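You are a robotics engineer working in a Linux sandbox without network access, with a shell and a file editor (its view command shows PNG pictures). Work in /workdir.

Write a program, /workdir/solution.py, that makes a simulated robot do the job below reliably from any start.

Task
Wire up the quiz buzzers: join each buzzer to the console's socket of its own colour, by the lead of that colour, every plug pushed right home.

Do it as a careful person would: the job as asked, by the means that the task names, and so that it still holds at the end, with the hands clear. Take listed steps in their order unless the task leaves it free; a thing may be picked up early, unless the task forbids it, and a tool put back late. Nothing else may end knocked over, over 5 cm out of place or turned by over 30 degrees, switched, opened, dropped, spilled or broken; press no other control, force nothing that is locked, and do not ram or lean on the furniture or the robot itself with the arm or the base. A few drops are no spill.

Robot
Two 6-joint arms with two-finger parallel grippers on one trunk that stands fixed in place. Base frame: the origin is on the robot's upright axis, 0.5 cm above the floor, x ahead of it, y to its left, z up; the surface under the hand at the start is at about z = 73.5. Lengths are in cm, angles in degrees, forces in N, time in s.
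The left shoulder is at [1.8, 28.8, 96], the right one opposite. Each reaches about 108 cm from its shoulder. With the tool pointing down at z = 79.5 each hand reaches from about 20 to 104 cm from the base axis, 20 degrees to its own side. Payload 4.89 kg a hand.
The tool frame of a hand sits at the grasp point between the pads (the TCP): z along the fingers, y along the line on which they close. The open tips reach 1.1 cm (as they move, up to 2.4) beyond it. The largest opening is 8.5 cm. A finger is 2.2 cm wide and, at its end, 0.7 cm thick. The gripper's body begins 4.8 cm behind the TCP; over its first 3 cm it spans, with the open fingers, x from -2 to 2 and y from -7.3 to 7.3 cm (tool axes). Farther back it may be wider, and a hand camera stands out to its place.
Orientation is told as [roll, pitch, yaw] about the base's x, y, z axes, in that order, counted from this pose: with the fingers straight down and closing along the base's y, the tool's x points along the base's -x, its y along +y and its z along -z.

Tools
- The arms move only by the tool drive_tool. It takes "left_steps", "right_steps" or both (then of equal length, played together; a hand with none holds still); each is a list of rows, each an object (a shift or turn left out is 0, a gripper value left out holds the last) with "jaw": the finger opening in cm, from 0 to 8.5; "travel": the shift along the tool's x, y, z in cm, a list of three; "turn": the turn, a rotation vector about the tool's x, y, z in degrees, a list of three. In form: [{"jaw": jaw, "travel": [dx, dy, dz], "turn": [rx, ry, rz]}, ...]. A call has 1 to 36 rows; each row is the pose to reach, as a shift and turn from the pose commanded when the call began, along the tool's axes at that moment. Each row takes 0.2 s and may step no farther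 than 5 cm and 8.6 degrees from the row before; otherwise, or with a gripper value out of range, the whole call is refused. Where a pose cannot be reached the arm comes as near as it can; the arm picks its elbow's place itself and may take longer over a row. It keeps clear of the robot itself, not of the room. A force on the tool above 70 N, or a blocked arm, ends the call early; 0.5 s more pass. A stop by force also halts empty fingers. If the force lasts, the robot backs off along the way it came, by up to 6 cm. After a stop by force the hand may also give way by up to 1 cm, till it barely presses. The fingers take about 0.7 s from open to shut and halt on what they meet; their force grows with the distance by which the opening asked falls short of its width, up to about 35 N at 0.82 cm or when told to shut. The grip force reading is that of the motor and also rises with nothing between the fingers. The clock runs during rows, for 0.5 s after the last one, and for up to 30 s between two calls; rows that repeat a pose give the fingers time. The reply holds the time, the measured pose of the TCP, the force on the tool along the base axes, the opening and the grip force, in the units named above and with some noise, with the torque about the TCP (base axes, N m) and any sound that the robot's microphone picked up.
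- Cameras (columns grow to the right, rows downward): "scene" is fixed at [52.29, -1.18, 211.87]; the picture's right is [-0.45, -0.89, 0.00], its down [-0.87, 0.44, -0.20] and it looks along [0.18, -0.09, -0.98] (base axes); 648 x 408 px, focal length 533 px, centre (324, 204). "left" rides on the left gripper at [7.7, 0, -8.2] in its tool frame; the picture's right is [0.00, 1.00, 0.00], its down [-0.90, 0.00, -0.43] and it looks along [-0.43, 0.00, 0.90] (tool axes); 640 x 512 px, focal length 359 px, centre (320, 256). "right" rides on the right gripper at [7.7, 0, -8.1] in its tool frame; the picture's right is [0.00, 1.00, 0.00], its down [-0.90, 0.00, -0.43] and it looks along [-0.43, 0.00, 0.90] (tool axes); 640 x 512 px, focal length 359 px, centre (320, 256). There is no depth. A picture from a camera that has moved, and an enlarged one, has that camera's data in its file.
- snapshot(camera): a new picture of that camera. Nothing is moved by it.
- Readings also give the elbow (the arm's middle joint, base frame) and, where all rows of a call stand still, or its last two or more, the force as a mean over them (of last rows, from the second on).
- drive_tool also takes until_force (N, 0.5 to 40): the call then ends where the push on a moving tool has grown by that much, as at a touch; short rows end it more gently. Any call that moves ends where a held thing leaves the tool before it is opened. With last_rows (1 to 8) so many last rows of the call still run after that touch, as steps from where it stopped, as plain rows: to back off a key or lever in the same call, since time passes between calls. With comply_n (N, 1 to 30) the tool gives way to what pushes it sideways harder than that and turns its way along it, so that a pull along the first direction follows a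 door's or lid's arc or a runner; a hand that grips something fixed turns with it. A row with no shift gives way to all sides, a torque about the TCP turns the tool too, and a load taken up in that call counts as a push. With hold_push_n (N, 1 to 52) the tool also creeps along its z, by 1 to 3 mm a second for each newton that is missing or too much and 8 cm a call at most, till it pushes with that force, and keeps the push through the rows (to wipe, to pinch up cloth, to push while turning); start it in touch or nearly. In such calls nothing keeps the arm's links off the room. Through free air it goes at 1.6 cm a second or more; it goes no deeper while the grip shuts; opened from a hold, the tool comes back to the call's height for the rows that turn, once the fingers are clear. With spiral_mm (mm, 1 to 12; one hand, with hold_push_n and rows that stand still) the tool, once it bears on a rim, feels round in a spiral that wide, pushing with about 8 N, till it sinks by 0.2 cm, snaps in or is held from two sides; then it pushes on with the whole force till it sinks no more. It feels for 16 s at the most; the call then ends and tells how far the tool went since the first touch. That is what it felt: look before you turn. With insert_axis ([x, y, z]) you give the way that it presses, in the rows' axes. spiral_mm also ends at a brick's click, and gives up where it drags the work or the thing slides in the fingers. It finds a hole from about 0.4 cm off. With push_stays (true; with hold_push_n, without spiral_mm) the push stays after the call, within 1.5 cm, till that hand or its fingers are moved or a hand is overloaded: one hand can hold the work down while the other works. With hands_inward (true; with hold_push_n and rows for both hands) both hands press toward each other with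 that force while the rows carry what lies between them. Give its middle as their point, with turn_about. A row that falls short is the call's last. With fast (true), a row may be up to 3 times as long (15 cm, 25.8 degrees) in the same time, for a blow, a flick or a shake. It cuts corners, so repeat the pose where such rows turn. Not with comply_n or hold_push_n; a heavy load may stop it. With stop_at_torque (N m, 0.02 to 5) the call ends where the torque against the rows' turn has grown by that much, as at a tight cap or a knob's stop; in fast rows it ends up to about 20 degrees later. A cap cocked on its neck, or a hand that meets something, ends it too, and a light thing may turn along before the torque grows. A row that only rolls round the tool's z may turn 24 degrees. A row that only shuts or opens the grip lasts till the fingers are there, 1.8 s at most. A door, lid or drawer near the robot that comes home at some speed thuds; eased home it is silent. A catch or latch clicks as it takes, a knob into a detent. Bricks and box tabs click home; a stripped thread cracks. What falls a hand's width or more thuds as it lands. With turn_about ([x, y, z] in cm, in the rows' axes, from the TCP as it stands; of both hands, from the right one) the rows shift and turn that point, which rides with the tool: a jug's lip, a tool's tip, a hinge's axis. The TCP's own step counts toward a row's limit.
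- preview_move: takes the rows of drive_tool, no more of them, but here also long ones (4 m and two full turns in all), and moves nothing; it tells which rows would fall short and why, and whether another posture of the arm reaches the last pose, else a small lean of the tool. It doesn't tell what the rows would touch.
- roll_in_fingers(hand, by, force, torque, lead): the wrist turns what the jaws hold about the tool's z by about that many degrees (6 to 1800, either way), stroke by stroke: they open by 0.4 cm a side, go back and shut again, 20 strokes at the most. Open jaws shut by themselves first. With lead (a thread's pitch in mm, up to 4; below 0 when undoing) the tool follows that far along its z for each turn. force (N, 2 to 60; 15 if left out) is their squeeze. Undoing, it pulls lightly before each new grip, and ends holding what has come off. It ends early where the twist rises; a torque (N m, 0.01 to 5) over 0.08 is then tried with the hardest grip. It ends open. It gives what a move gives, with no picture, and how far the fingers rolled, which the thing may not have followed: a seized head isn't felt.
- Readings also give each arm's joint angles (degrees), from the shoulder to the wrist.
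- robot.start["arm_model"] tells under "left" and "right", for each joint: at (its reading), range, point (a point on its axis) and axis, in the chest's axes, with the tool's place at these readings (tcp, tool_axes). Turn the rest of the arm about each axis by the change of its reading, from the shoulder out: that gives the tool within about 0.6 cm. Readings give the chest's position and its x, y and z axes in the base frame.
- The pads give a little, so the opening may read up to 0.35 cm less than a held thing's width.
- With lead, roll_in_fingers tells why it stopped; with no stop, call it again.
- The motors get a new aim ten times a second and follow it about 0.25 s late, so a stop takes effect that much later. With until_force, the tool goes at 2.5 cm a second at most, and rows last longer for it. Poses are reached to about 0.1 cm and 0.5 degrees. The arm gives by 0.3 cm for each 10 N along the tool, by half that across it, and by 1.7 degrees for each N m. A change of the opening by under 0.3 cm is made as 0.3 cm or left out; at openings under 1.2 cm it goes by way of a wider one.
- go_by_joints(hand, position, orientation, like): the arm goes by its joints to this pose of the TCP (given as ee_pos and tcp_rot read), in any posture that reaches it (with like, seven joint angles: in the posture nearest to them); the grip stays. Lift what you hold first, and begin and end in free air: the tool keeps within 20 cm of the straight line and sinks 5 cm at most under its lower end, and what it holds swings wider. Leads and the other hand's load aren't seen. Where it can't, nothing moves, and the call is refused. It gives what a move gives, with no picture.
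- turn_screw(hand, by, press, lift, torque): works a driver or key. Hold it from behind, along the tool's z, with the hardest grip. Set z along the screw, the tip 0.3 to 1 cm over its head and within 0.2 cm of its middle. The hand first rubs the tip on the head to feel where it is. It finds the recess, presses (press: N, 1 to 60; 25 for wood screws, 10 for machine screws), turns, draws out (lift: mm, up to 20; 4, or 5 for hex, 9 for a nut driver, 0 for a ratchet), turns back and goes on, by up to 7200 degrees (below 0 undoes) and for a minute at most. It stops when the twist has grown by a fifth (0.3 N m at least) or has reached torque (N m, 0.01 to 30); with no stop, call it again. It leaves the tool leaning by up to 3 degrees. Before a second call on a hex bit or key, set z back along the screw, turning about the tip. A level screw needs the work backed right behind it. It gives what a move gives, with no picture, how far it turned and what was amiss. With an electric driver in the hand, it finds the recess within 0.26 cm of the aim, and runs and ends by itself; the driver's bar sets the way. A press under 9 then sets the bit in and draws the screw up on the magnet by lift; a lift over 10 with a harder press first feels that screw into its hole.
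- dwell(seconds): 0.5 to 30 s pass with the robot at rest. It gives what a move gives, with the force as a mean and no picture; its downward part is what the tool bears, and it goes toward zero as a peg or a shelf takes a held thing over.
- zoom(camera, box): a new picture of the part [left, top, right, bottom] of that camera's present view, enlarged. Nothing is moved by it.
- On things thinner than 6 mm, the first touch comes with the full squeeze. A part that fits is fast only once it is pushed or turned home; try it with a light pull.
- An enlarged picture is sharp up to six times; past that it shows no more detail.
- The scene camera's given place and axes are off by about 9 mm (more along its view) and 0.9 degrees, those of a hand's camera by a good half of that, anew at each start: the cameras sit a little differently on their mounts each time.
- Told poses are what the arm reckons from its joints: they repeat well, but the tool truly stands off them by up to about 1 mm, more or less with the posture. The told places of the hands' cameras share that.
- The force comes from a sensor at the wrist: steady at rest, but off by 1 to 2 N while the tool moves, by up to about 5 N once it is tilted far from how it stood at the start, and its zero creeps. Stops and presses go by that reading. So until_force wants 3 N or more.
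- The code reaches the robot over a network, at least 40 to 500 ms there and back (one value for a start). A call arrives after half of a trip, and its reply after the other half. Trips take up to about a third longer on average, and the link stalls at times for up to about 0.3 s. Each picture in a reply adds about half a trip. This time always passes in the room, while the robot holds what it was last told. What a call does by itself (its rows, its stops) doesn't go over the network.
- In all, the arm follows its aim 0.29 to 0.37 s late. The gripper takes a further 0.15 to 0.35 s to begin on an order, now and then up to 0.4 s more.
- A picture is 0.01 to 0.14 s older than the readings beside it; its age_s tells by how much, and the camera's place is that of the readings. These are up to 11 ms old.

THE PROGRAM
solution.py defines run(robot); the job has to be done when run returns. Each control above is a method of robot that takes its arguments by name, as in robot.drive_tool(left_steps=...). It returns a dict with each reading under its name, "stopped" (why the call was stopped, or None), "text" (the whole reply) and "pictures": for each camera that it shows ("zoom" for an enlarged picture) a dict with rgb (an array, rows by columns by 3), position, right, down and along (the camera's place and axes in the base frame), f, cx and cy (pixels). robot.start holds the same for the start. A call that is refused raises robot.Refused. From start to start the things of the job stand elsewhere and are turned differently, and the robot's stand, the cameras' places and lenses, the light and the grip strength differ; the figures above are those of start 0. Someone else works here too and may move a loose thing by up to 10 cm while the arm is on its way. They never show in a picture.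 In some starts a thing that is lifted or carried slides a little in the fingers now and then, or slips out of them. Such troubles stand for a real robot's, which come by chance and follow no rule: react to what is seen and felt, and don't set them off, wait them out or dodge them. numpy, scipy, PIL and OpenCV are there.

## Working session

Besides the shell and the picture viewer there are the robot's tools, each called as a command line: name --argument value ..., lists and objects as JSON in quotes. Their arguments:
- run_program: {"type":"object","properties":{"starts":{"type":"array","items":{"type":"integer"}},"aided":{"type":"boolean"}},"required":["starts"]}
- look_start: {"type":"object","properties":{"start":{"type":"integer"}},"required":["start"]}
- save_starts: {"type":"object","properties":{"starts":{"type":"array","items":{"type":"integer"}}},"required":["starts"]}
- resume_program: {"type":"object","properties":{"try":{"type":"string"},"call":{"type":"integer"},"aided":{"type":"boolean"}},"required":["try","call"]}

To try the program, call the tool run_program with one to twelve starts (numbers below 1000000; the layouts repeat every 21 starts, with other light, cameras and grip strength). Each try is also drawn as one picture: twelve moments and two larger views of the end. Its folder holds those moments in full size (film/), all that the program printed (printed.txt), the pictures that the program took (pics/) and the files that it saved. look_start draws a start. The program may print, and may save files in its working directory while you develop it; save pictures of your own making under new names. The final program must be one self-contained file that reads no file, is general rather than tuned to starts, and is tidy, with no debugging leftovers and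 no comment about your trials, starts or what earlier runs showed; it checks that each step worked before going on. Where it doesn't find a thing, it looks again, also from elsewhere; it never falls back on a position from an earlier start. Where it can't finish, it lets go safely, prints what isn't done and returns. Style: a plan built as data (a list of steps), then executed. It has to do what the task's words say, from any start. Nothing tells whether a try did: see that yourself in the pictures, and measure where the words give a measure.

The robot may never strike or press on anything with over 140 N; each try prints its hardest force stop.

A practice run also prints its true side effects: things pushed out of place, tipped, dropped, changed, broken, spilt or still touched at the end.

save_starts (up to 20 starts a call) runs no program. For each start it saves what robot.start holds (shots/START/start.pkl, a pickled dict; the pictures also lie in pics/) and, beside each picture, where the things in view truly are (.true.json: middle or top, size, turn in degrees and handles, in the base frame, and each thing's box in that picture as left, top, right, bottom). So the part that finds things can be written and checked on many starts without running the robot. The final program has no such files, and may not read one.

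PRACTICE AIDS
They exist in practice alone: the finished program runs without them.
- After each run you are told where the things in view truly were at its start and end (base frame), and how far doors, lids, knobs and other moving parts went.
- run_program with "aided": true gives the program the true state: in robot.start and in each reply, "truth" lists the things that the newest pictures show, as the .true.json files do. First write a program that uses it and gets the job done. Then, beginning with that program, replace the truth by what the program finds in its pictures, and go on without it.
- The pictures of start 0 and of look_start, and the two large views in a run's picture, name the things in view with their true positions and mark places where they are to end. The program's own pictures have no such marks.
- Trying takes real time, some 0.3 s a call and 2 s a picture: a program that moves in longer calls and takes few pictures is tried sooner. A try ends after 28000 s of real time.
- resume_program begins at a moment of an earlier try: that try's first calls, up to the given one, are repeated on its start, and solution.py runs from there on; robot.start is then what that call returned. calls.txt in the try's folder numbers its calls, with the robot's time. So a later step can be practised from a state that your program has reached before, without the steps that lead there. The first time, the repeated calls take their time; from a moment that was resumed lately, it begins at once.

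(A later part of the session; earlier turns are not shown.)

```bash
cd /workdir && ls -la . src dev runs && cat runs/008_start0/printed.txt | cut -c1-400 | head -200
```

```text
.:
total 72
drwxr-xr-x  9 agent agent  4096 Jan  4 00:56 .
drwxr-xr-x 22 root  root   4096 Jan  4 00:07 ..
drwxr-xr-x  2 agent agent  4096 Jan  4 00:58 dev
drwxr-xr-x  2 agent agent  4096 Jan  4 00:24 out
drwxr-xr-x  2 agent agent  4096 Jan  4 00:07 pics
drwxr-xr-x  8 agent agent  4096 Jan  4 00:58 runs
drwxr-xr-x 63 agent agent  4096 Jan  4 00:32 shots
-rw-r--r--  1 agent agent 35615 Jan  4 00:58 solution.py
drwxr-xr-x  2 agent agent  4096 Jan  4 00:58 src
drwxr-xr-x  3 agent agent  4096 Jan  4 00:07 start0

dev:
total 124
drwxr-xr-x 2 agent agent  4096 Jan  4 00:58 .
drwxr-xr-x 9 agent agent  4096 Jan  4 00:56 ..
-rw-r--r-- 1 agent agent  2897 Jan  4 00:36 ba1.py
-rw-r--r-- 1 agent agent  1497 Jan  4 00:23 base0.py
-rw-r--r-- 1 agent agent 25833 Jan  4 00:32 col.pkl
-rw-r--r-- 1 agent agent  1893 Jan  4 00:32 colstat.py
-rw-r--r-- 1 agent agent  1259 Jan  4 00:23 e1.py
-rw-r--r-- 1 agent agent  1929 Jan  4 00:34 e2.py
-rw-r--r-- 1 agent agent  2214 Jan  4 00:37 e3.py
-rw-r--r-- 1 agent agent  2590 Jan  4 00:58 e4.py
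-rw-r--r-- 1 agent agent   297 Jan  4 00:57 ed.py
-rw-r--r-- 1 agent agent   821 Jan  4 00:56 f1.py
-rw-r--r-- 1 agent agent   657 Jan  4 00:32 geo.py
-rw-r--r-- 1 agent agent  1463 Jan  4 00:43 m1.py
-rw-r--r-- 1 agent agent   976 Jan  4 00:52 m2.py
-rw-r--r-- 1 agent agent   801 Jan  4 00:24 mont.py
-rw-r--r-- 1 agent agent  1747 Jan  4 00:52 reach.py
-rw-r--r-- 1 agent agent   551 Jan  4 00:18 sheet.py
-rw-r--r-- 1 agent agent   400 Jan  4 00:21 sheet2.py
-rw-r--r-- 1 agent agent   617 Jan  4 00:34 t1.py
-rw-r--r-- 1 agent agent  2219 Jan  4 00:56 t2.py
-rw-r--r-- 1 agent agent   817 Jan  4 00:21 truth.py
-rw-r--r-- 1 agent agent  1181 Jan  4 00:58 views.py
-rw-r--r-- 1 agent agent  2725 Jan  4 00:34 vis0.py
-rw-r--r-- 1 agent agent  1854 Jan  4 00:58 wrap.py

runs:
total 32
drwxr-xr-x 8 agent agent 4096 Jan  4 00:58 .
drwxr-xr-x 9 agent agent 4096 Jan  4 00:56 ..
drwxr-xr-x 4 agent agent 4096 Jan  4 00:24 003_start0
drwxr-xr-x 4 agent agent 4096 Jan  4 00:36 006_start0
drwxr-xr-x 4 agent agent 4096 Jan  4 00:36 006_start20
drwxr-xr-x 4 agent agent 4096 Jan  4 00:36 006_start7
drwxr-xr-x 4 agent agent 4096 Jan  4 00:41 007_start0
drwxr-xr-x 4 agent agent 4096 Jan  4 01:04 008_start0

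src:
total 48
drwxr-xr-x 2 agent agent 4096 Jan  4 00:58 .
drwxr-xr-x 9 agent agent 4096 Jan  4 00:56 ..
-rw-r--r-- 1 agent agent 4499 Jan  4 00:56 a_head.py
-rw-r--r-- 1 agent agent 4941 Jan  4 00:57 b_hand.py
-rw-r--r-- 1 agent agent 7259 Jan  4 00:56 c_sockets.py
-rw-r--r-- 1 agent agent 7756 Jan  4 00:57 d_plugs.py
-rw-r--r-- 1 agent agent 2745 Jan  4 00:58 e_room.py
-rw-r--r-- 1 agent agent 3971 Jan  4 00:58 f_survey.py
[1 2/2]     l 7  [-50.87  41.02  32.02] [-0.2  0.  15.9] F [-0.1 -0.3  0.2] w 8.53 
[2 5/4]     r 8  [-8.5   0.05 20.69] [ -0.2 -19.7   0.1] F [ 0.7 -0.1 -0.8] w 8.53 
[3 5/4]    look view_from<find_console
[4 7/6]     r 6  [-4.89 -3.31 16.73] [  0.1 -12.4  35. ] F [ 0.7  0.1 -0.7] w 8.53 
[5 7/7]    look view_from<survey
[6 10/9]     r 9  [-2.62  0.97 20.45] [ -0.3 -33.2 -19.9] F [ 0.2  0.  -1.5] w 8.53 
[7 10/10]    look view_from<survey
[8 13/11]     r 6  [-13.88 -17.87  27.14] [  0.1 -25.   -0.2] F [ 1.   0.2 -0.8] w 8.53 
[9 13/12]    look view_from<survey
[10 15/13]     r 4  [-15.29 -26.54  18.48] [  0.1 -21.9 -24.9] F [-0.1  0.1 -0.9] w 8.53 
[11 15/14]    look view_from<survey
[12 18/16]     r 8  [-12.64 -32.07  19.42] [ -0.1 -20.1  25.1] F [ 0.6  0.2 -0.8] w 8.53 
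[13 18/17]    look view_from<survey
[14 21/19]     r 7  [-33.68 -28.23  32.55] [-0.1 -0.4 12. ] F [ 0.3 -0.4 -0.5] w 8.53 
[15 25/22]     l 15  [-4.83  3.4  16.47] [  0.1 -11.5 -34.8] F [-0.5 -0.4  0.1] w 8.53 
[16 25/23]    look view_from<survey
[17 28/25]     l 9  [-2.43 -0.9  20.37] [ -0.7 -33.2  20.2] F [ 1.5 -0.5 -1.3] w 8.53 
[18 28/26]    look view_from<survey
[19 31/28]     l 6  [-13.66  17.9   27.19] [  0.3 -25.1  -0.1] F [-0.2 -0.7  0. ] w 8.53 
[20 31/29]    look view_from<survey
[21 33/30]     l 4  [-15.12  26.62  18.51] [ -0.  -21.8  24.8] F [ 0.8 -0.8 -0.6] w 8.53 
[22 33/31]    look view_from<survey
[23 36/33]     l 8  [-12.55  32.02  19.34] [  0.2 -19.9 -24.9] F [ 0.1 -0.5 -0.3] w 8.53 
[24 36/33]    look view_from<survey
[24 36/34] left [-0.08 -0.62  0.36] [0.08 0.17 0.07] [ 88.75 -15.52  73.46] -12.121542398583843
[24 36/34] right [-0.17  0.6   0.82] [-0.04 -0.02  0.77] [ 88.86 -15.39  73.52] -12.095184027289605
[24 36/34] {('console', 'purple'): array([  0. , -12. ,   3.2]), ('console', 'white'): array([ 0. , -7.2,  3.2]), ('console', 'blue'): array([ 0. , -2.4,  3.2]), ('console', 'yellow'): array([0. , 2.4, 3.2]), ('console', 'green'): array([0. , 7.2, 3.2]), ('console', 'red'): array([ 0. , 12. ,  3.2]), ('buzzer', 'blue'): array([-10.  , -25.61,   3.2 ]), ('buzzer', 'white'): array([-10.  , -32.41,  
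[25 39/36]     l 9  [-48.72  42.2   32.49] [-0.4 -0.3 11.9] F [-0.5 -0.6 -0.6] w 8.53 
[26 42/38]     r 8  [-22.27  -5.98  13.9 ] [0.1 0.7 0.3] F [-0.  -0.4 -0.4] w 2.19 
[27 43/39]     r 1  [-21.91  -6.09  13.96] [ 0.  -0.2 -0.2] F [ 0.2 -0.8 -0.3] w 2.19 
[28 47/41]     l 16  [-22.    17.08  31.24] [ -0.6 -54.8 -89.2] F [-2.2 -1.   0.2] w 8.53 
[29 47/42]    look run<run
[30 51/45]     r 13  [-22.03  -5.99  14.03] [ -0.1  -0.2 -90.1] F [ 0.5 -0.4 -0.9] w 2.19 
[31 52/46]     l 1  [-22.    16.98  31.44] [ -0.5 -54.8 -89.7] F [-2.  -1.3  0. ] w 8.53 
[32 52/46]    look run<run
[33 56/50]     r 16  [-33.71 -28.35  32.38] [ 0.4 -0.2 12. ] F [ 0.5  0.1 -0.5] w 2.19 
[34 60/52]     l 15  [-7.15 17.52 17.41] [-0.3 -0.2  0. ] F [-0.2  0.4 -0.6] w 8.53 
[35 60/53]    look view_from<run
[35 60/53] ('buzzer', 'green') [(array([-8.37, 19.82,  0.7 ,  0.  , -0.04]), np.float64(1.0)), (array([-8.36, 16.23,  0.7 , -0.  ,  0.73]), np.float64(1.0))]
[36 63/55]     l 5  [-10.7   19.86   7.06] [  0.2 -18.1  -0.1] F [-0.6 -0.5 -0.4] w 2.19 
[37 63/56]    look run<run
[38 66/58]     l 10 {'until': 4} [-9.57 19.8   3.67] [  0.3 -18.1  -0.1] F [ 0.6 -1.2 -0.3] w 2.16 stopped in row 10 (left hand): FORCE
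[39 68/61]     l 1  [-9.54 19.76  3.99] [  0.2 -18.2  -0.1] F [ 1.  -0.6  4.6] w 0.0 
[40 68/62]    look run<run
[41 70/64]     l 18 {'until': 10} [-9.57 19.89  5.22] [ -0.3 -18.    0. ] F [ 0.7 -0.5  0. ] w 0.0 stopped in row 2 (left hand): the held thing left the tool; the commanded pose is now the measured one
[42 70/65]    look run<run
[42 70/65] hole None tip [-4.19 19.88  3.14]
[43 73/67]     l 9  [-15.66  25.61   5.3 ] [ -0.3 -18.    0. ] F [ 0.8 -1.3 -0.7] w 0.0 
[43 73/67] tip [-0.28 -0.    0.03]
[44 74/68]     l 1  [-15.36  25.64   5.3 ] [ -0.3 -17.9   0. ] F [-0.4 -1.1 -0.8] w 0.0 
[44 74/68] tip [0.01 0.03 0.03] [0.1, -0.11, 0.06]
[45 75/69]     l 1  [-14.98  25.59   5.25] [ -0.3 -17.9   0. ] F [ 0.3 -1.2 -0.6] w 0.0 
[45 75/69] tip [ 0.39 -0.02 -0.02] [0.12, -0.03, 0.09]
[46 76/70]     l 1  [-14.67  25.62   5.28] [ -0.3 -17.9   0. ] F [ 0.6 -0.9 -0.3] w 0.0 
[46 76/70] tip [0.7  0.01 0.01] [0.08, 0.06, 0.06]
[47 77/71]     l 1  [-14.31  25.62   5.26] [ -0.3 -17.9   0. ] F [ 0.3 -0.6 -1.1] w 0.0 
[47 77/71] tip [ 1.06  0.01 -0.01] [0.04, -0.01, 0.04]
[48 78/72]     l 1  [-13.93  25.58   5.26] [ -0.3 -17.9   0. ] F [-0.1 -1.3 -0.6] w 0.0 
[48 78/72] tip [ 1.44 -0.03 -0.01] [0.13, -0.09, 0.07]
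[49 79/73]     l 1  [-13.63  25.61   5.26] [ -0.3 -17.9   0. ] F [-0.3 -1.2 -0.8] w 0.0 
[49 79/73] tip [ 1.74  0.   -0.01] [0.1, -0.1, 0.05]
[50 80/74]     l 1  [-13.3   25.61   5.3 ] [ -0.3 -17.9   0. ] F [ 0.6 -0.3 -1.2] w 0.0 
[50 80/74] tip [2.08 0.   0.03] [0.02, 0.01, 0.03]
[51 82/75]     l 1  [-12.91  25.63   5.26] [ -0.3 -17.9   0. ] F [ 0.5 -1.8 -0.7] w 0.0 
[51 82/75] tip [ 2.46  0.01 -0.01] [0.2, 0.0, 0.06]
[52 83/76]     l 1  [-12.59  25.63   5.23] [ -0.3 -17.9   0. ] F [-0.3 -1.1 -0.8] w 0.0 
[52 83/76] tip [ 2.78  0.02 -0.04] [0.09, -0.08, 0.06]
[53 84/77]     l 1  [-12.22  25.64   5.23] [ -0.3 -17.9   0. ] F [ 0.9 -0.8 -0.3] w 0.0 
[53 84/77] tip [ 3.15  0.03 -0.04] [0.1, 0.1, 0.05]
[54 85/78]     l 1  [-11.88  25.63   5.23] [ -0.3 -17.9   0. ] F [ 0.  -0.5 -1.2] w 0.0 
[54 85/78] tip [ 3.49  0.02 -0.04] [0.02, -0.06, 0.02]
[55 86/79]     l 1  [-11.7   25.64   5.25] [ -0.3 -17.7   0. ] F [-5.9 -0.2  0.1] w 0.0 
[55 86/79] tip [ 3.66  0.03 -0.04] [0.04, 0.08, 0.01]
[56 87/80]     l 1  [-11.69  25.64   5.27] [ -0.3 -17.2   0. ] F [-16.1   0.8   2.5] w 0.0 
[56 87/80] tip [ 3.66  0.03 -0.07] [0.13, 0.23, 0.06]
[57 88/81]     l 1  [-11.66  25.64   5.28] [ -0.3 -16.7   0. ] F [-26.9   1.5   3.9] w 0.0 
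[57 88/81] tip [ 3.66  0.03 -0.11] [0.14, 0.42, 0.06]
[57 88/81] tip [ 3.66  0.03 -0.11] [0.14, 0.42, 0.06]
[58 88/81]    look run<run
[59 91/83]     l 1  [-11.68  25.65   5.25] [ -0.3 -16.5   0. ] F [ 0.3 -0.6 -0.2] w 2.4 
[60 92/85]     l 2  [-12.99  25.67  11.88] [ -0.2 -18.1   0. ] F [ 0.4 -0.8 -0.1] w 2.4 
[61 92/85]    look run<run
[62 95/87]     l 4  [-8.09 13.02 17.33] [-0.2  0.1  0. ] F [ 0.2  0.2 -0.4] w 8.48 
[63 95/88]    look view_from<run
[63 95/88] ('buzzer', 'red') [(array([-10.6 ,  12.84,   0.7 ,  -0.  ,   2.91]), np.float64(1.0)), (array([-10.33,   9.26,   0.7 ,  -0.  ,   3.56]), np.float64(1.0))]
[64 97/89]     l 5  [-12.93  12.82   7.09] [  0.2 -18.1   3. ] F [ 0.4 -0.6 -0.4] w 2.19 
[65 97/90]    look run<run
[66 100/92]     l 10 {'until': 4} [-11.57  12.71   2.79] [ -0.1 -17.8   2.8] F [ 0.2 -0.6 -0.6] w 2.19 
[67 102/94]     l 1  [-11.58  12.71   2.78] [ -0.1 -17.8   2.8] F [ 0.4 -0.8 -0.8] w 1.43 
[68 102/95]    look run<run
[69 119/135]     l 27 {'until': 10} [-16.59  39.27   5.21] [ -0.  -18.2  -0.2] F [ 0.7 -0.7 -0.3] w 1.43 
[70 119/136]    look run<run
[70 119/136] hole None tip [-11.17  39.25   3.2 ]
[71 120/139]     l 1  [-15.69  39.2    5.25] [ -0.  -18.2  -0.2] F [ 0.3 -0.6 -0.2] w 1.43 
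[71 120/139] tip [-0.31 -0.    0.  ]
[72 123/146]     l 14 {'until': 6} [-13.42  39.23   5.19] [  0.1 -18.2  -0.1] F [ 2.5 -0.5 -1.6] w 1.43 stopped in row 12 (left hand): FORCE
[72 123/146] tip [ 1.96  0.04 -0.06]
[73 137/174]     l 10 {'hold_': 40, 'spira': 3} [-11.72  39.23   5.28] [ 1.2 -8.  -0.3] F [-3.8  0.4  2.7] w 1.43 stopped in row 10 (left hand): it sank and bears again, or is held from two sides; the commanded pose is now the measured one the left tool went since the first touch: [1.66, -0.37, 0.06] heard: snap
[73 137/174] tip [ 3.21  0.09 -0.89] [0.17, -0.07, 0.05]
[74 137/175]    look run<run
[75 139/177]     l 1  [-11.73  39.22   5.27] [ 1.2 -8.1 -0.3] F [-0.5 -1.5 -0.5] w 2.4 
[76 140/179]     l 2  [-12.68  39.07  12.09] [ 1.2 -8.1 -0.3] F [ 0.6 -0.2 -0.2] w 2.4 
[77 140/179]    look run<run
[78 144/181]     l 10  [-48.65  42.27  32.65] [-0.1 -0.1 12. ] F [-0.2 -0.2 -0.3] w 2.4 
[79 147/183]     r 13  [-6.42 11.56 17.26] [-0.3  0.3 -0.1] F [ 0.3 -0.3 -0.3] w 8.53 
[80 147/184]    look view_from<run
[80 147/184] ('console', 'red') [(array([-17.13,  16.79,   0.7 ,   0.  , -52.3 ]), np.float64(0.61))]
[81 151/186]     r 10  [-18.57  18.62   7.08] [  0.  -17.9 -52.3] F [ 0.1 -0.6 -0.3] w 2.19 
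[82 151/187]    look run<run
[83 154/190]     r 10 {'until': 4} [-17.65  17.59   2.93] [  0.1 -17.9 -52.3] F [-0.6 -0.3  2.5] w 2.19 
[84 156/195]     r 1  [-17.59  17.64   2.93] [  0.7 -18.3 -52.5] F [0.3 0.8 3.1] w 1.43 
[85 156/196]    look run<run
[86 166/222]     r 16 {'until': 10} [-6.64 11.95  5.02] [ -0.1 -17.5   0.1] F [ 0.4 -0.4 -0.8] w 1.4 
[87 166/223]    look run<run
[87 166/223] hole [ 0.   11.97  3.23] tip [-1.26 11.98  2.91]
[88 167/226]     r 2  [-5.68 11.92  5.31] [ -0.1 -17.5   0.1] F [ 0.2  0.4 -1. ] w 1.4 
[88 167/226] tip [-0.33 -0.05 -0.03]
[89 175/246]     r 10 {'hold_': 30, 'spira': 3} [-1.8  12.06  5.37] [-0.5 -8.2 -0. ] F [-1.8  0.4  0.9] w 1.4 stopped in row 10 (right hand): it sank and bears again, or is held from two sides; the commanded pose is now the measured one the right tool went since the first touch: [2.3, -0.39, 0.03] heard: snap
[89 175/246] tip [ 3.14  0.05 -0.81] [0.07, 0.04, 0.05]
[90 175/247]    look run<run
[91 177/250]     r 1  [-1.83 12.06  5.28] [-0.5 -8.3 -0.1] F [0.2 0.4 0. ] w 2.4 
[92 178/251]     r 2  [-2.79 12.13 12.23] [-0.5 -8.3 -0.1] F [ 0.7 -0.3 -1.2] w 2.4 
[93 178/251]    look run<run
[94 182/254]     r 13  [-33.71 -28.29  32.52] [ 0.1 -0.1 12. ] F [ 0.2 -0.3 -0.5] w 2.4 
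[95 186/257]     l 14  [-9.95  7.87 17.15] [0.3 0.2 0. ] F [-0.4 -0.5  0.6] w 8.53 
[96 186/258]    look view_from<run
[96 186/258] ('buzzer', 'yellow') [(array([-9.08,  1.38,  0.7 ,  0.  , -4.09]), np.float64(1.0)), (array([-8.87,  5.  ,  0.7 ,  0.  , -3.18]), np.float64(0.91))]
[97 188/260]     l 5  [-11.2    5.18   7.11] [ -0.3 -18.1  -3.1] F [ 0.7 -0.8 -0.4] w 2.19 
[98 188/260]    look run<run
[99 191/263]     l 10 {'until': 4} [-9.86  5.01  2.72] [ -0.3 -18.1  -3.1] F [ 0.2 -1.4 -0.3] w 2.19 
[100 193/265]     l 1  [-9.87  4.99  2.73] [  0.2 -18.2  -3.2] F [ 0.4 -1.3 -0.2] w 1.43 
[101 193/265]    look run<run
[102 210/307]     l 29 {'until': 10} [-16.46  32.46   5.23] [ -0.3 -17.5   0. ] F [ 0.2 -1.1 -0.4] w 1.43 
[103 210/309]    look run<run
[103 210/309] hole None tip [-11.13  32.44   3.15]
[104 211/311]     l 1  [-15.65  32.45   5.27] [ -0.3 -17.5  -0.1] F [ 0.4 -0.3 -0.1] w 1.43 
[104 211/311] tip [-0.3   0.03 -0.04]
[105 212/313]     l 1  [-15.62  32.51   5.52] [ -0.3 -17.5  -0.1] F [-0.6 -1.7 -0.1] w 1.43 
[106 222/337]     l 10 {'hold_': 40, 'spira': 4} [-11.64  32.48   5.23] [-0.7 -7.7 -0.1] F [-6.3 -1.3  1.2] w 1.43 stopped in row 10 (left hand): it sank and bears again, or is held from two sides; the commanded pose is now the measured one the left tool went since the first touch: [2.56, -0.57, -0.17] heard: snap
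[106 222/337] tip [ 3.27  0.03 -0.96] [0.04, 0.07, -0.02]
[107 222/338]    look run<run
[108 224/341]     l 1  [-11.63  32.49   5.24] [-0.7 -7.7 -0.1] F [ 0.1 -0.4 -0.2] w 2.4 
[109 226/342]     l 2  [-12.55  32.59  12.1 ] [-0.7 -7.7 -0.1] F [-0.2 -0.6 -0.2] w 2.4 
[110 226/343]    look run<run
[111 229/346]     l 10  [-48.69  42.18  32.54] [-0.1 -0.4 12.1] F [-0.2 -0.2  0.1] w 2.4 
[112 233/349]     r 12  [-5.74  6.11 17.28] [-0.3  0.5  0.2] F [-0.1 -0.6 -0.3] w 8.53 
[113 233/350]    look view_from<run
[113 233/350] ('console', 'yellow') []
Traceback (most recent call last):
  File "solution.py", line 772, in run
    _R=_Logged(robot);_run(_R);note('end')
                      ~~~~^^^^
  File "solution.py", line 710, in run
    p=sel(P,key=lambda p:p.pose[1,3]).pose
      ~~~^^^^^^^^^^^^^^^^^^^^^^^^^^^^
ValueError: max() iterable argument is empty
```

```bash
cd /workdir && cat src/a_head.py src/b_hand.py src/c_sockets.py
```

```text
"""Wire up the quiz buzzers: each lead joins a buzzer to the console socket of its colour.

Lengths are in cm, angles in degrees, forces in N.  Poses are 4 x 4 matrices in the bench
frame: its origin is on the table under the middle of the console's row of sockets, x points
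into the sockets, y to the left, z up.  A plug's frame sits in the middle of its barrel, with
x toward the tip of its pin.
"""
import itertools
from collections import namedtuple

import cv2
import numpy as np
from scipy.optimize import least_squares
from scipy.spatial.transform import Rotation

COLOURS = ("red", "yellow", "green", "blue", "white", "purple")

# The things.
TABLE_ROUGHLY = 74.0
SOCKET_HEIGHT = 3.2
CONSOLE_PITCH = 4.8
BARREL_RADIUS, PIN_RADIUS, CORD_RADIUS = 0.7, 0.31, 0.21
SLEEVE_END, BARREL_HALF, PIN_TIP = -2.6, 1.6, 4.4

# The robot.
FINGER_TIP = 2.45           # beyond the TCP, with the jaws nearly shut
FINGER_HALF_WIDTH = 1.1
FINGER_THICKNESS = 0.75
JAW_OPEN = 8.5
REACH_SPARE = 1.5           # an arm is kept this far from full stretch


class Failed(Exception):
    """A step did not work out; it may be tried again."""


# ---------------------------------------------------------------- geometry

def frame(position=(0, 0, 0), roll=0, pitch=0, yaw=0):
    pose = np.eye(4)
    pose[:3, :3] = Rotation.from_euler("xyz", [roll, pitch, yaw], degrees=True).as_matrix()
    pose[:3, 3] = position
    return pose


inverse = np.linalg.inv
FINGERS_DOWN = np.diag([-1.0, 1.0, -1.0, 1.0])


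def transform(pose, points):
    return np.asarray(points, float) @ pose[:3, :3].T + pose[:3, 3]


def shifted(pose, by):
    return frame(by) @ pose


def unit(vectors):
    return vectors / np.linalg.norm(vectors, axis=-1, keepdims=True)


def heading(vector):
    return float(np.degrees(np.arctan2(vector[1], vector[0])))


def turn_of(pose):
    return Rotation.from_matrix(pose[:3, :3]).as_rotvec(degrees=True)


def between(start, end, stride, swing=7.0):
    """Evenly spaced poses after start, up to and including end."""
    travel, turn = end[:3, 3] - start[:3, 3], turn_of(inverse(start) @ end)
    count = int(max(np.linalg.norm(travel) / stride, np.linalg.norm(turn) / swing)) + 1
    poses = []
    for part in np.arange(1, count + 1) / count:
        pose = shifted(start, travel * part)
        pose[:3, :3] = start[:3, :3] @ Rotation.from_rotvec(turn * part, degrees=True).as_matrix()
        poses.append(pose)
    return poses


def corners(box):
    return np.array(list(itertools.product(*zip(*box))), float)


class View:
    """A picture and the pose of its camera (x right, y down, z along the view)."""

    def __init__(self, picture):
        self.rgb = np.ascontiguousarray(picture["rgb"], np.uint8)
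        self.focal = picture["f"]
        self.centre = np.array([picture["cx"], picture["cy"]]) - 0.5
        axes = np.stack([picture[name] for name in ("right", "down", "along")], axis=1)
        self.told = frame(picture["position"])
        self.told[:3, :3] = Rotation.from_matrix(axes).as_matrix()
        self.camera = self.told
        self.tool = self.opening = None
        self.smooth = cv2.GaussianBlur(self.rgb.astype(np.float32), (0, 0), 0.7)

    @property
    def eye(self):
        return self.camera[:3, 3]

    def project(self, points):
        local = (np.asarray(points) - self.eye) @ self.camera[:3, :3]
        return self.centre + self.focal * local[..., :2] / np.maximum(local[..., 2:], 0.5)

    def rays(self, pixels):
        flat = (np.asarray(pixels, float) - self.centre) / self.focal
        return flat @ self.camera[:3, :2].T + self.camera[:3, 2]

    def on_plane(self, pixels, level, axis=2):
        """Where the pixels' rays meet the plane on which this coordinate has this value."""
        rays = self.rays(pixels)
        return self.eye + rays * ((level - self.eye[axis]) / rays[..., axis])[..., None]

    def scale(self, points):
        """Pixels per cm at these points."""
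        return self.focal / ((np.asarray(points) - self.eye) @ self.camera[:3, 2])

    def sample(self, image, points, outside=0):
        """The image's values at these points: blended for floats, the nearest for labels."""
        pixels = self.project(points).astype(np.float32)
        mode = cv2.INTER_LINEAR if image.dtype == np.float32 else cv2.INTER_NEAREST
        grid = pixels.reshape(len(pixels), -1, 2)
        values = cv2.remap(image, grid, None, mode, borderValue=outside)
        return values.reshape(pixels.shape[:-1] + image.shape[2:])


# ---------------------------------------------------------------- a hand

class Hand:
    """One arm with its gripper and camera, driven in the bench frame."""

    def __init__(self, robot, name):
        self.robot, self.name = robot, name
        self.side = 1 if name == "left" else -1
        self.reply = robot.start
        self.bench = np.eye(4)      # the bench frame in the base frame, as this arm has it
        self.fix = np.eye(4)        # the true camera in the told camera's frame
        self.mount = inverse(self.pose) @ View(robot.start["pictures"][name]).told
        self.rest = frame((50, 36 * self.side, TABLE_ROUGHLY + 32)) @ FINGERS_DOWN
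        self.parked = False
        model = robot.start["arm_model"][name]
        joints, axes = np.array(model["point"]), np.array(model["axis"])
        self.shoulder = joints[0] + robot.start["chest position"]
        self.links = sum(np.linalg.norm(np.cross(joints[b] - joints[a], axes[1]))
                         for a, b in ((0, 3), (3, 4)))
        self.sideways = (joints[6] - joints[0]) @ axes[1]
        self.wrist = abs((joints[6] - joints[5]) @ axes[5])
        self.length = abs((model["tcp"] - joints[5]) @ axes[6])

    def reading(self, what):
        return self.reply[f"{self.name}_{what}"]

    @property
    def pose(self):
        told = frame(self.reading("ee_pos"), *self.reading("tcp_rot")) @ FINGERS_DOWN
        return inverse(self.bench) @ told

    @property
    def force(self):
        return np.asarray(self.reading("force"), float) @ self.bench[:3, :3]

    @property
    def opening(self):
        return self.reading("gripper_width")

    def spare(self, pose):
        """How far the arm is from full stretch with the tool at this pose."""
        pose = self.bench @ pose
        wrist = pose[:3, 3] - self.length * pose[:3, 2] - self.shoulder
        out = np.sqrt(max(wrist[0] ** 2 + wrist[1] ** 2 - self.sideways ** 2, 1.0))
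        plane = frame(yaw=heading(wrist) - heading((out, self.sideways)))[:3, :3]
        link = self.wrist * unit(np.cross(plane[:, 1], -pose[:3, 2])) @ plane
        return self.links - np.hypot(out - link[0], wrist[2] - link[2])

    def reaches(self, pose):
        return self.spare(pose) >= REACH_SPARE

    def drive(self, rows, **options):
        self.parked = False
        self.reply = self.robot.drive_tool(**{f"{self.name}_steps": rows}, **options)
        return self.reply["stopped"]

    def move(self, *waypoints, stride=4.0, jaw=None, **options):
        """Go through the waypoints in straight lines; gives why it stopped early, or None."""
        origin = self.pose
        poses = [pose for leg in zip((origin,) + waypoints, waypoints)
                 for pose in between(*leg, stride)]
        grip = {} if jaw is None else {"jaw": jaw}
        for first in range(0, len(poses), 36):
            batch = poses[first:first + 36]
            steps = [inverse(origin) @ pose for pose in batch]
            rows = [{"travel": step[:3, 3].tolist(), "turn": turn_of(step).tolist(), **grip}
                    for step in steps]
            if self.drive(rows, **options):
                break
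            origin = batch[-1]
        return self.reply["stopped"]

    def nudge(self, by, stride=1.0, **options):
        return self.move(shifted(self.pose, by), stride=stride, **options)

    def grip(self, opening):
        self.drive([{"jaw": opening}])

    def park(self):
        if not self.parked:
            pose = self.pose
            above = shifted(pose, (0, 0, max(0.0, 14 - pose[2, 3])))
            self.move(above, inverse(self.bench) @ self.rest, stride=4.8)
            self.parked = True

    def look(self, box=None):
        if box is None:
            picture = self.robot.snapshot(camera=self.name)["pictures"][self.name]
        else:
            picture = self.robot.zoom(camera=self.name, box=list(box))["pictures"]["zoom"]
        view = View(picture)
        view.opening = self.opening
        return self.place(view)

    def place(self, view):
        """Set a view of this hand's camera in the bench frame."""
        view.camera = inverse(self.bench) @ view.told @ self.fix
        view.tool = inverse(self.bench) @ view.told @ inverse(self.mount)
        return view

    def viewpoint(self, target, distance, yaw=0, tilt=0, above=10):
        """A tool pose that shows the target so many degrees above the picture's middle.

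        Where the arm falls short, it is moved toward the shoulder.
        """
        pose = frame(target, pitch=-tilt, yaw=yaw) @ FINGERS_DOWN
        camera = pose @ self.mount @ self.fix @ frame(roll=above)
        pose = shifted(pose, target - transform(camera, (0, 0, distance)))
        inward = unit((transform(inverse(self.bench), self.shoulder) - pose[:3, 3]) * (1, 1, 0))
        for _ in range(60):
            if self.reaches(pose):
                break
            pose = shifted(pose, inward)
        return pose


# ---------------------------------------------------------------- finding the sockets

HUES = {"red": (-22, 22), "yellow": (26, 68), "green": (85, 175), "blue": (195, 252),
        "purple": (256, 332)}
STRONG_CHANNEL = {"red": 0, "yellow": 0, "white": 0, "green": 1, "blue": 2, "purple": 2}
Mark = namedtuple("Mark", "colour view pixel")


def hue_saturation_value(rgb):
    hsv = cv2.cvtColor(np.float32(rgb).reshape(-1, 1, 3) / 255, cv2.COLOR_RGB2HSV)
    hue, saturation, value = np.moveaxis(hsv.reshape(np.shape(rgb)), -1, 0)
    return (hue + 22) % 360 - 22, saturation, value


def colour_name(rgb):
    hue, saturation, value = hue_saturation_value(rgb)
    if value > 0.42 and saturation < (0.22 if 190 < hue < 330 else 0.4):
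        return "white"
    for name, (low, high) in HUES.items():
        if low <= hue < high and value > 0.14 and saturation > (0.6 if high < 80 else 0.3):
            return name
    return None


def socket_marks(view):
    """Dark spots in an evenly coloured face: they may be sockets."""
    marks = []
    for channel, level in itertools.product(range(3), (0.55, 0.75)):
        plane = view.smooth[..., channel]
        filled = cv2.morphologyEx(plane, cv2.MORPH_CLOSE, np.ones((19, 19), np.uint8))
        dark = (plane < level * filled) & (filled - plane > 10)
        count, spots, stats, middles = cv2.connectedComponentsWithStats(dark.astype(np.uint8))
        for index in range(1, count):
            x, y, width, height, area = stats[index]
            rim = 3 + int(0.4 * np.sqrt(area))
            room = min(x, y, plane.shape[1] - x - width, plane.shape[0] - y - height)
            if not 4 <= area <= 1200 or area < 0.4 * width * height or room < rim:
                continue
            window = np.s_[y - rim:y + height + rim, x - rim:x + width + rim]
            away = cv2.distanceTransform((spots[window] != index).astype(np.uint8), cv2.DIST_L2, 3)
            ring = view.smooth[window][(away > rim / 2) & (away <= rim)]
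            face = np.median(ring, axis=0)
            colour, pixel = colour_name(face), middles[index]
            if (STRONG_CHANNEL.get(colour) == channel and view.rays(pixel)[2] < -0.2
                    and np.percentile(np.abs(ring - face).max(axis=1), 90) < 0.22 * face.max()
                    and all(np.linalg.norm(mark.pixel - pixel) > 4 for mark in marks)):
                size = max(width, height) / view.scale(view.on_plane(pixel, SOCKET_HEIGHT))
                if 0.3 < size < 1.3:
                    marks.append(Mark(colour, view, pixel))
    return marks


def mark_place(mark):
    return mark.view.on_plane(mark.pixel, SOCKET_HEIGHT)


def hole_middle(view, colour, guess):
    """The middle of the socket's hole in the upright face through guess, or None."""
    ys, zs = np.meshgrid(*2 * [np.linspace(-0.7, 0.7, 71)])
    offsets, radii = np.stack([0 * ys, ys, zs], axis=-1), np.hypot(ys, zs)
    middle = np.array(guess, float)
    for _ in range(5):
        patch = view.sample(view.smooth, middle + offsets)[..., STRONG_CHANNEL[colour]]
        face = np.median(patch[(radii > 0.5) & (radii < 0.7)])
        hole = np.median(patch[radii < 0.18])
        if hole > 0.85 * face - 1:
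            return None
        weights = np.clip(2 * (face - patch) / (face - hole) - 0.5, 0, 1) * (radii < 0.55)
        middle += np.tensordot(weights, offsets, 2) / weights.sum()
    return middle if 0.24 < 0.02 * np.sqrt(weights.sum() / np.pi) < 0.44 else None


def console_row(marks):
    """The best row of evenly spaced sockets: its frame, and its colours from right to left."""
    places = np.array([mark_place(mark) for mark in marks])
    best_score, best = 2.0, (None, [])
    for a, b in itertools.permutations(range(len(marks)), 2):
        span = places[b] - places[a]
        gaps = np.linalg.norm(span) / CONSOLE_PITCH
        if not 1.8 < gaps < 5.3 or abs(gaps - round(gaps)) > 0.25 or unit(span)[1] < 0.3:
            continue
        row = {}
        for slot in range(6):
            misses = np.linalg.norm(places - places[a] - span * slot / round(gaps), axis=1)
            nearest = int(misses.argmin())
            if misses[nearest] < 1.2:
                row.setdefault(marks[nearest].colour, (1 - misses[nearest] / 2, places[nearest]))
        score = sum(weight for weight, _ in row.values())
        if score > best_score:
            middle = np.mean([place for _, place in row.values()], axis=0) * (1, 1, 0)
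            best_score, best = score, (frame(middle, yaw=heading(span) - 90), list(row))
    return best


def rough_sockets(marks, order):
    """The sockets' places: the console's from its row, the buzzers' where marks crowd."""
    sockets = {("console", colour): np.array([0, (slot - 2.5) * CONSOLE_PITCH, SOCKET_HEIGHT])
               for slot, colour in enumerate(order)}
    for colour in COLOURS:
        places = np.array([mark_place(mark) for mark in marks if mark.colour == colour])
        places = np.array([place for place in places if abs(place[1]) > 17 and place[0] < 10])
        if len(places) >= 3:
            apart = np.linalg.norm(places[:, None] - places, axis=2)
            support = np.exp(-(apart / 1.5) ** 2).sum(axis=1)
            sockets["buzzer", colour] = places[apart[support.argmax()] < 2].mean(axis=0)
    return sockets


def calibrate(hand, marks, order):
    """Fit the camera's seat, the bench frame and the buzzers' places to the marks.

    Gives the sockets that several views agree on.
    """
    found = {}
    for tolerance in (2.5, 0.6):
        sockets = rough_sockets(marks, order)
        names, guesses = list(sockets), np.array(list(sockets.values()))
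        seen = []
        for mark, (index, name) in itertools.product(marks, enumerate(names)):
            place = mark_place(mark)
            if mark.colour == name[1] and np.linalg.norm(place - guesses[index]) < tolerance:
                hole = hole_middle(mark.view, mark.colour, place)
                if hole is not None:
                    seen.append((index, mark.view.told, mark.view.project(hole)))
        if len(seen) < 15:
            return {}
        which, told, pixels = map(np.array, zip(*seen))
        lens = marks[0].view

        def unpack(x):
            places = guesses.copy()
            places[6:, :2] += x[10:].reshape(-1, 2)
            return frame(x[:3], *x[3:6]), hand.bench @ frame(x[6:9], yaw=x[9]), places

        def misses(x):
            fix, bench, places = unpack(x)
            to_camera = inverse(told @ fix) @ bench
            local = np.einsum("nij,nj->ni", to_camera[:, :3, :3], places[which]) + to_camera[:, :3, 3]
            return lens.centre + lens.focal * local[:, :2] / local[:, 2:] - pixels

        x = np.zeros(2 * len(names) - 2)
        for loss in ("soft_l1", "cauchy"):
            x = least_squares(lambda x: np.r_[misses(x).ravel(), 0.2 * x[:6], 0.01 * x[6:]],
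                              x, loss=loss, f_scale=0.5).x
        agreed = np.bincount(which[np.linalg.norm(misses(x), axis=1) < 1.2], minlength=len(names))
        hand.fix, hand.bench, places = unpack(x)
        for mark in marks:
            hand.place(mark.view)
        found = {name: place for name, place, count in zip(names, places, agreed) if count >= 3}
    return found
```

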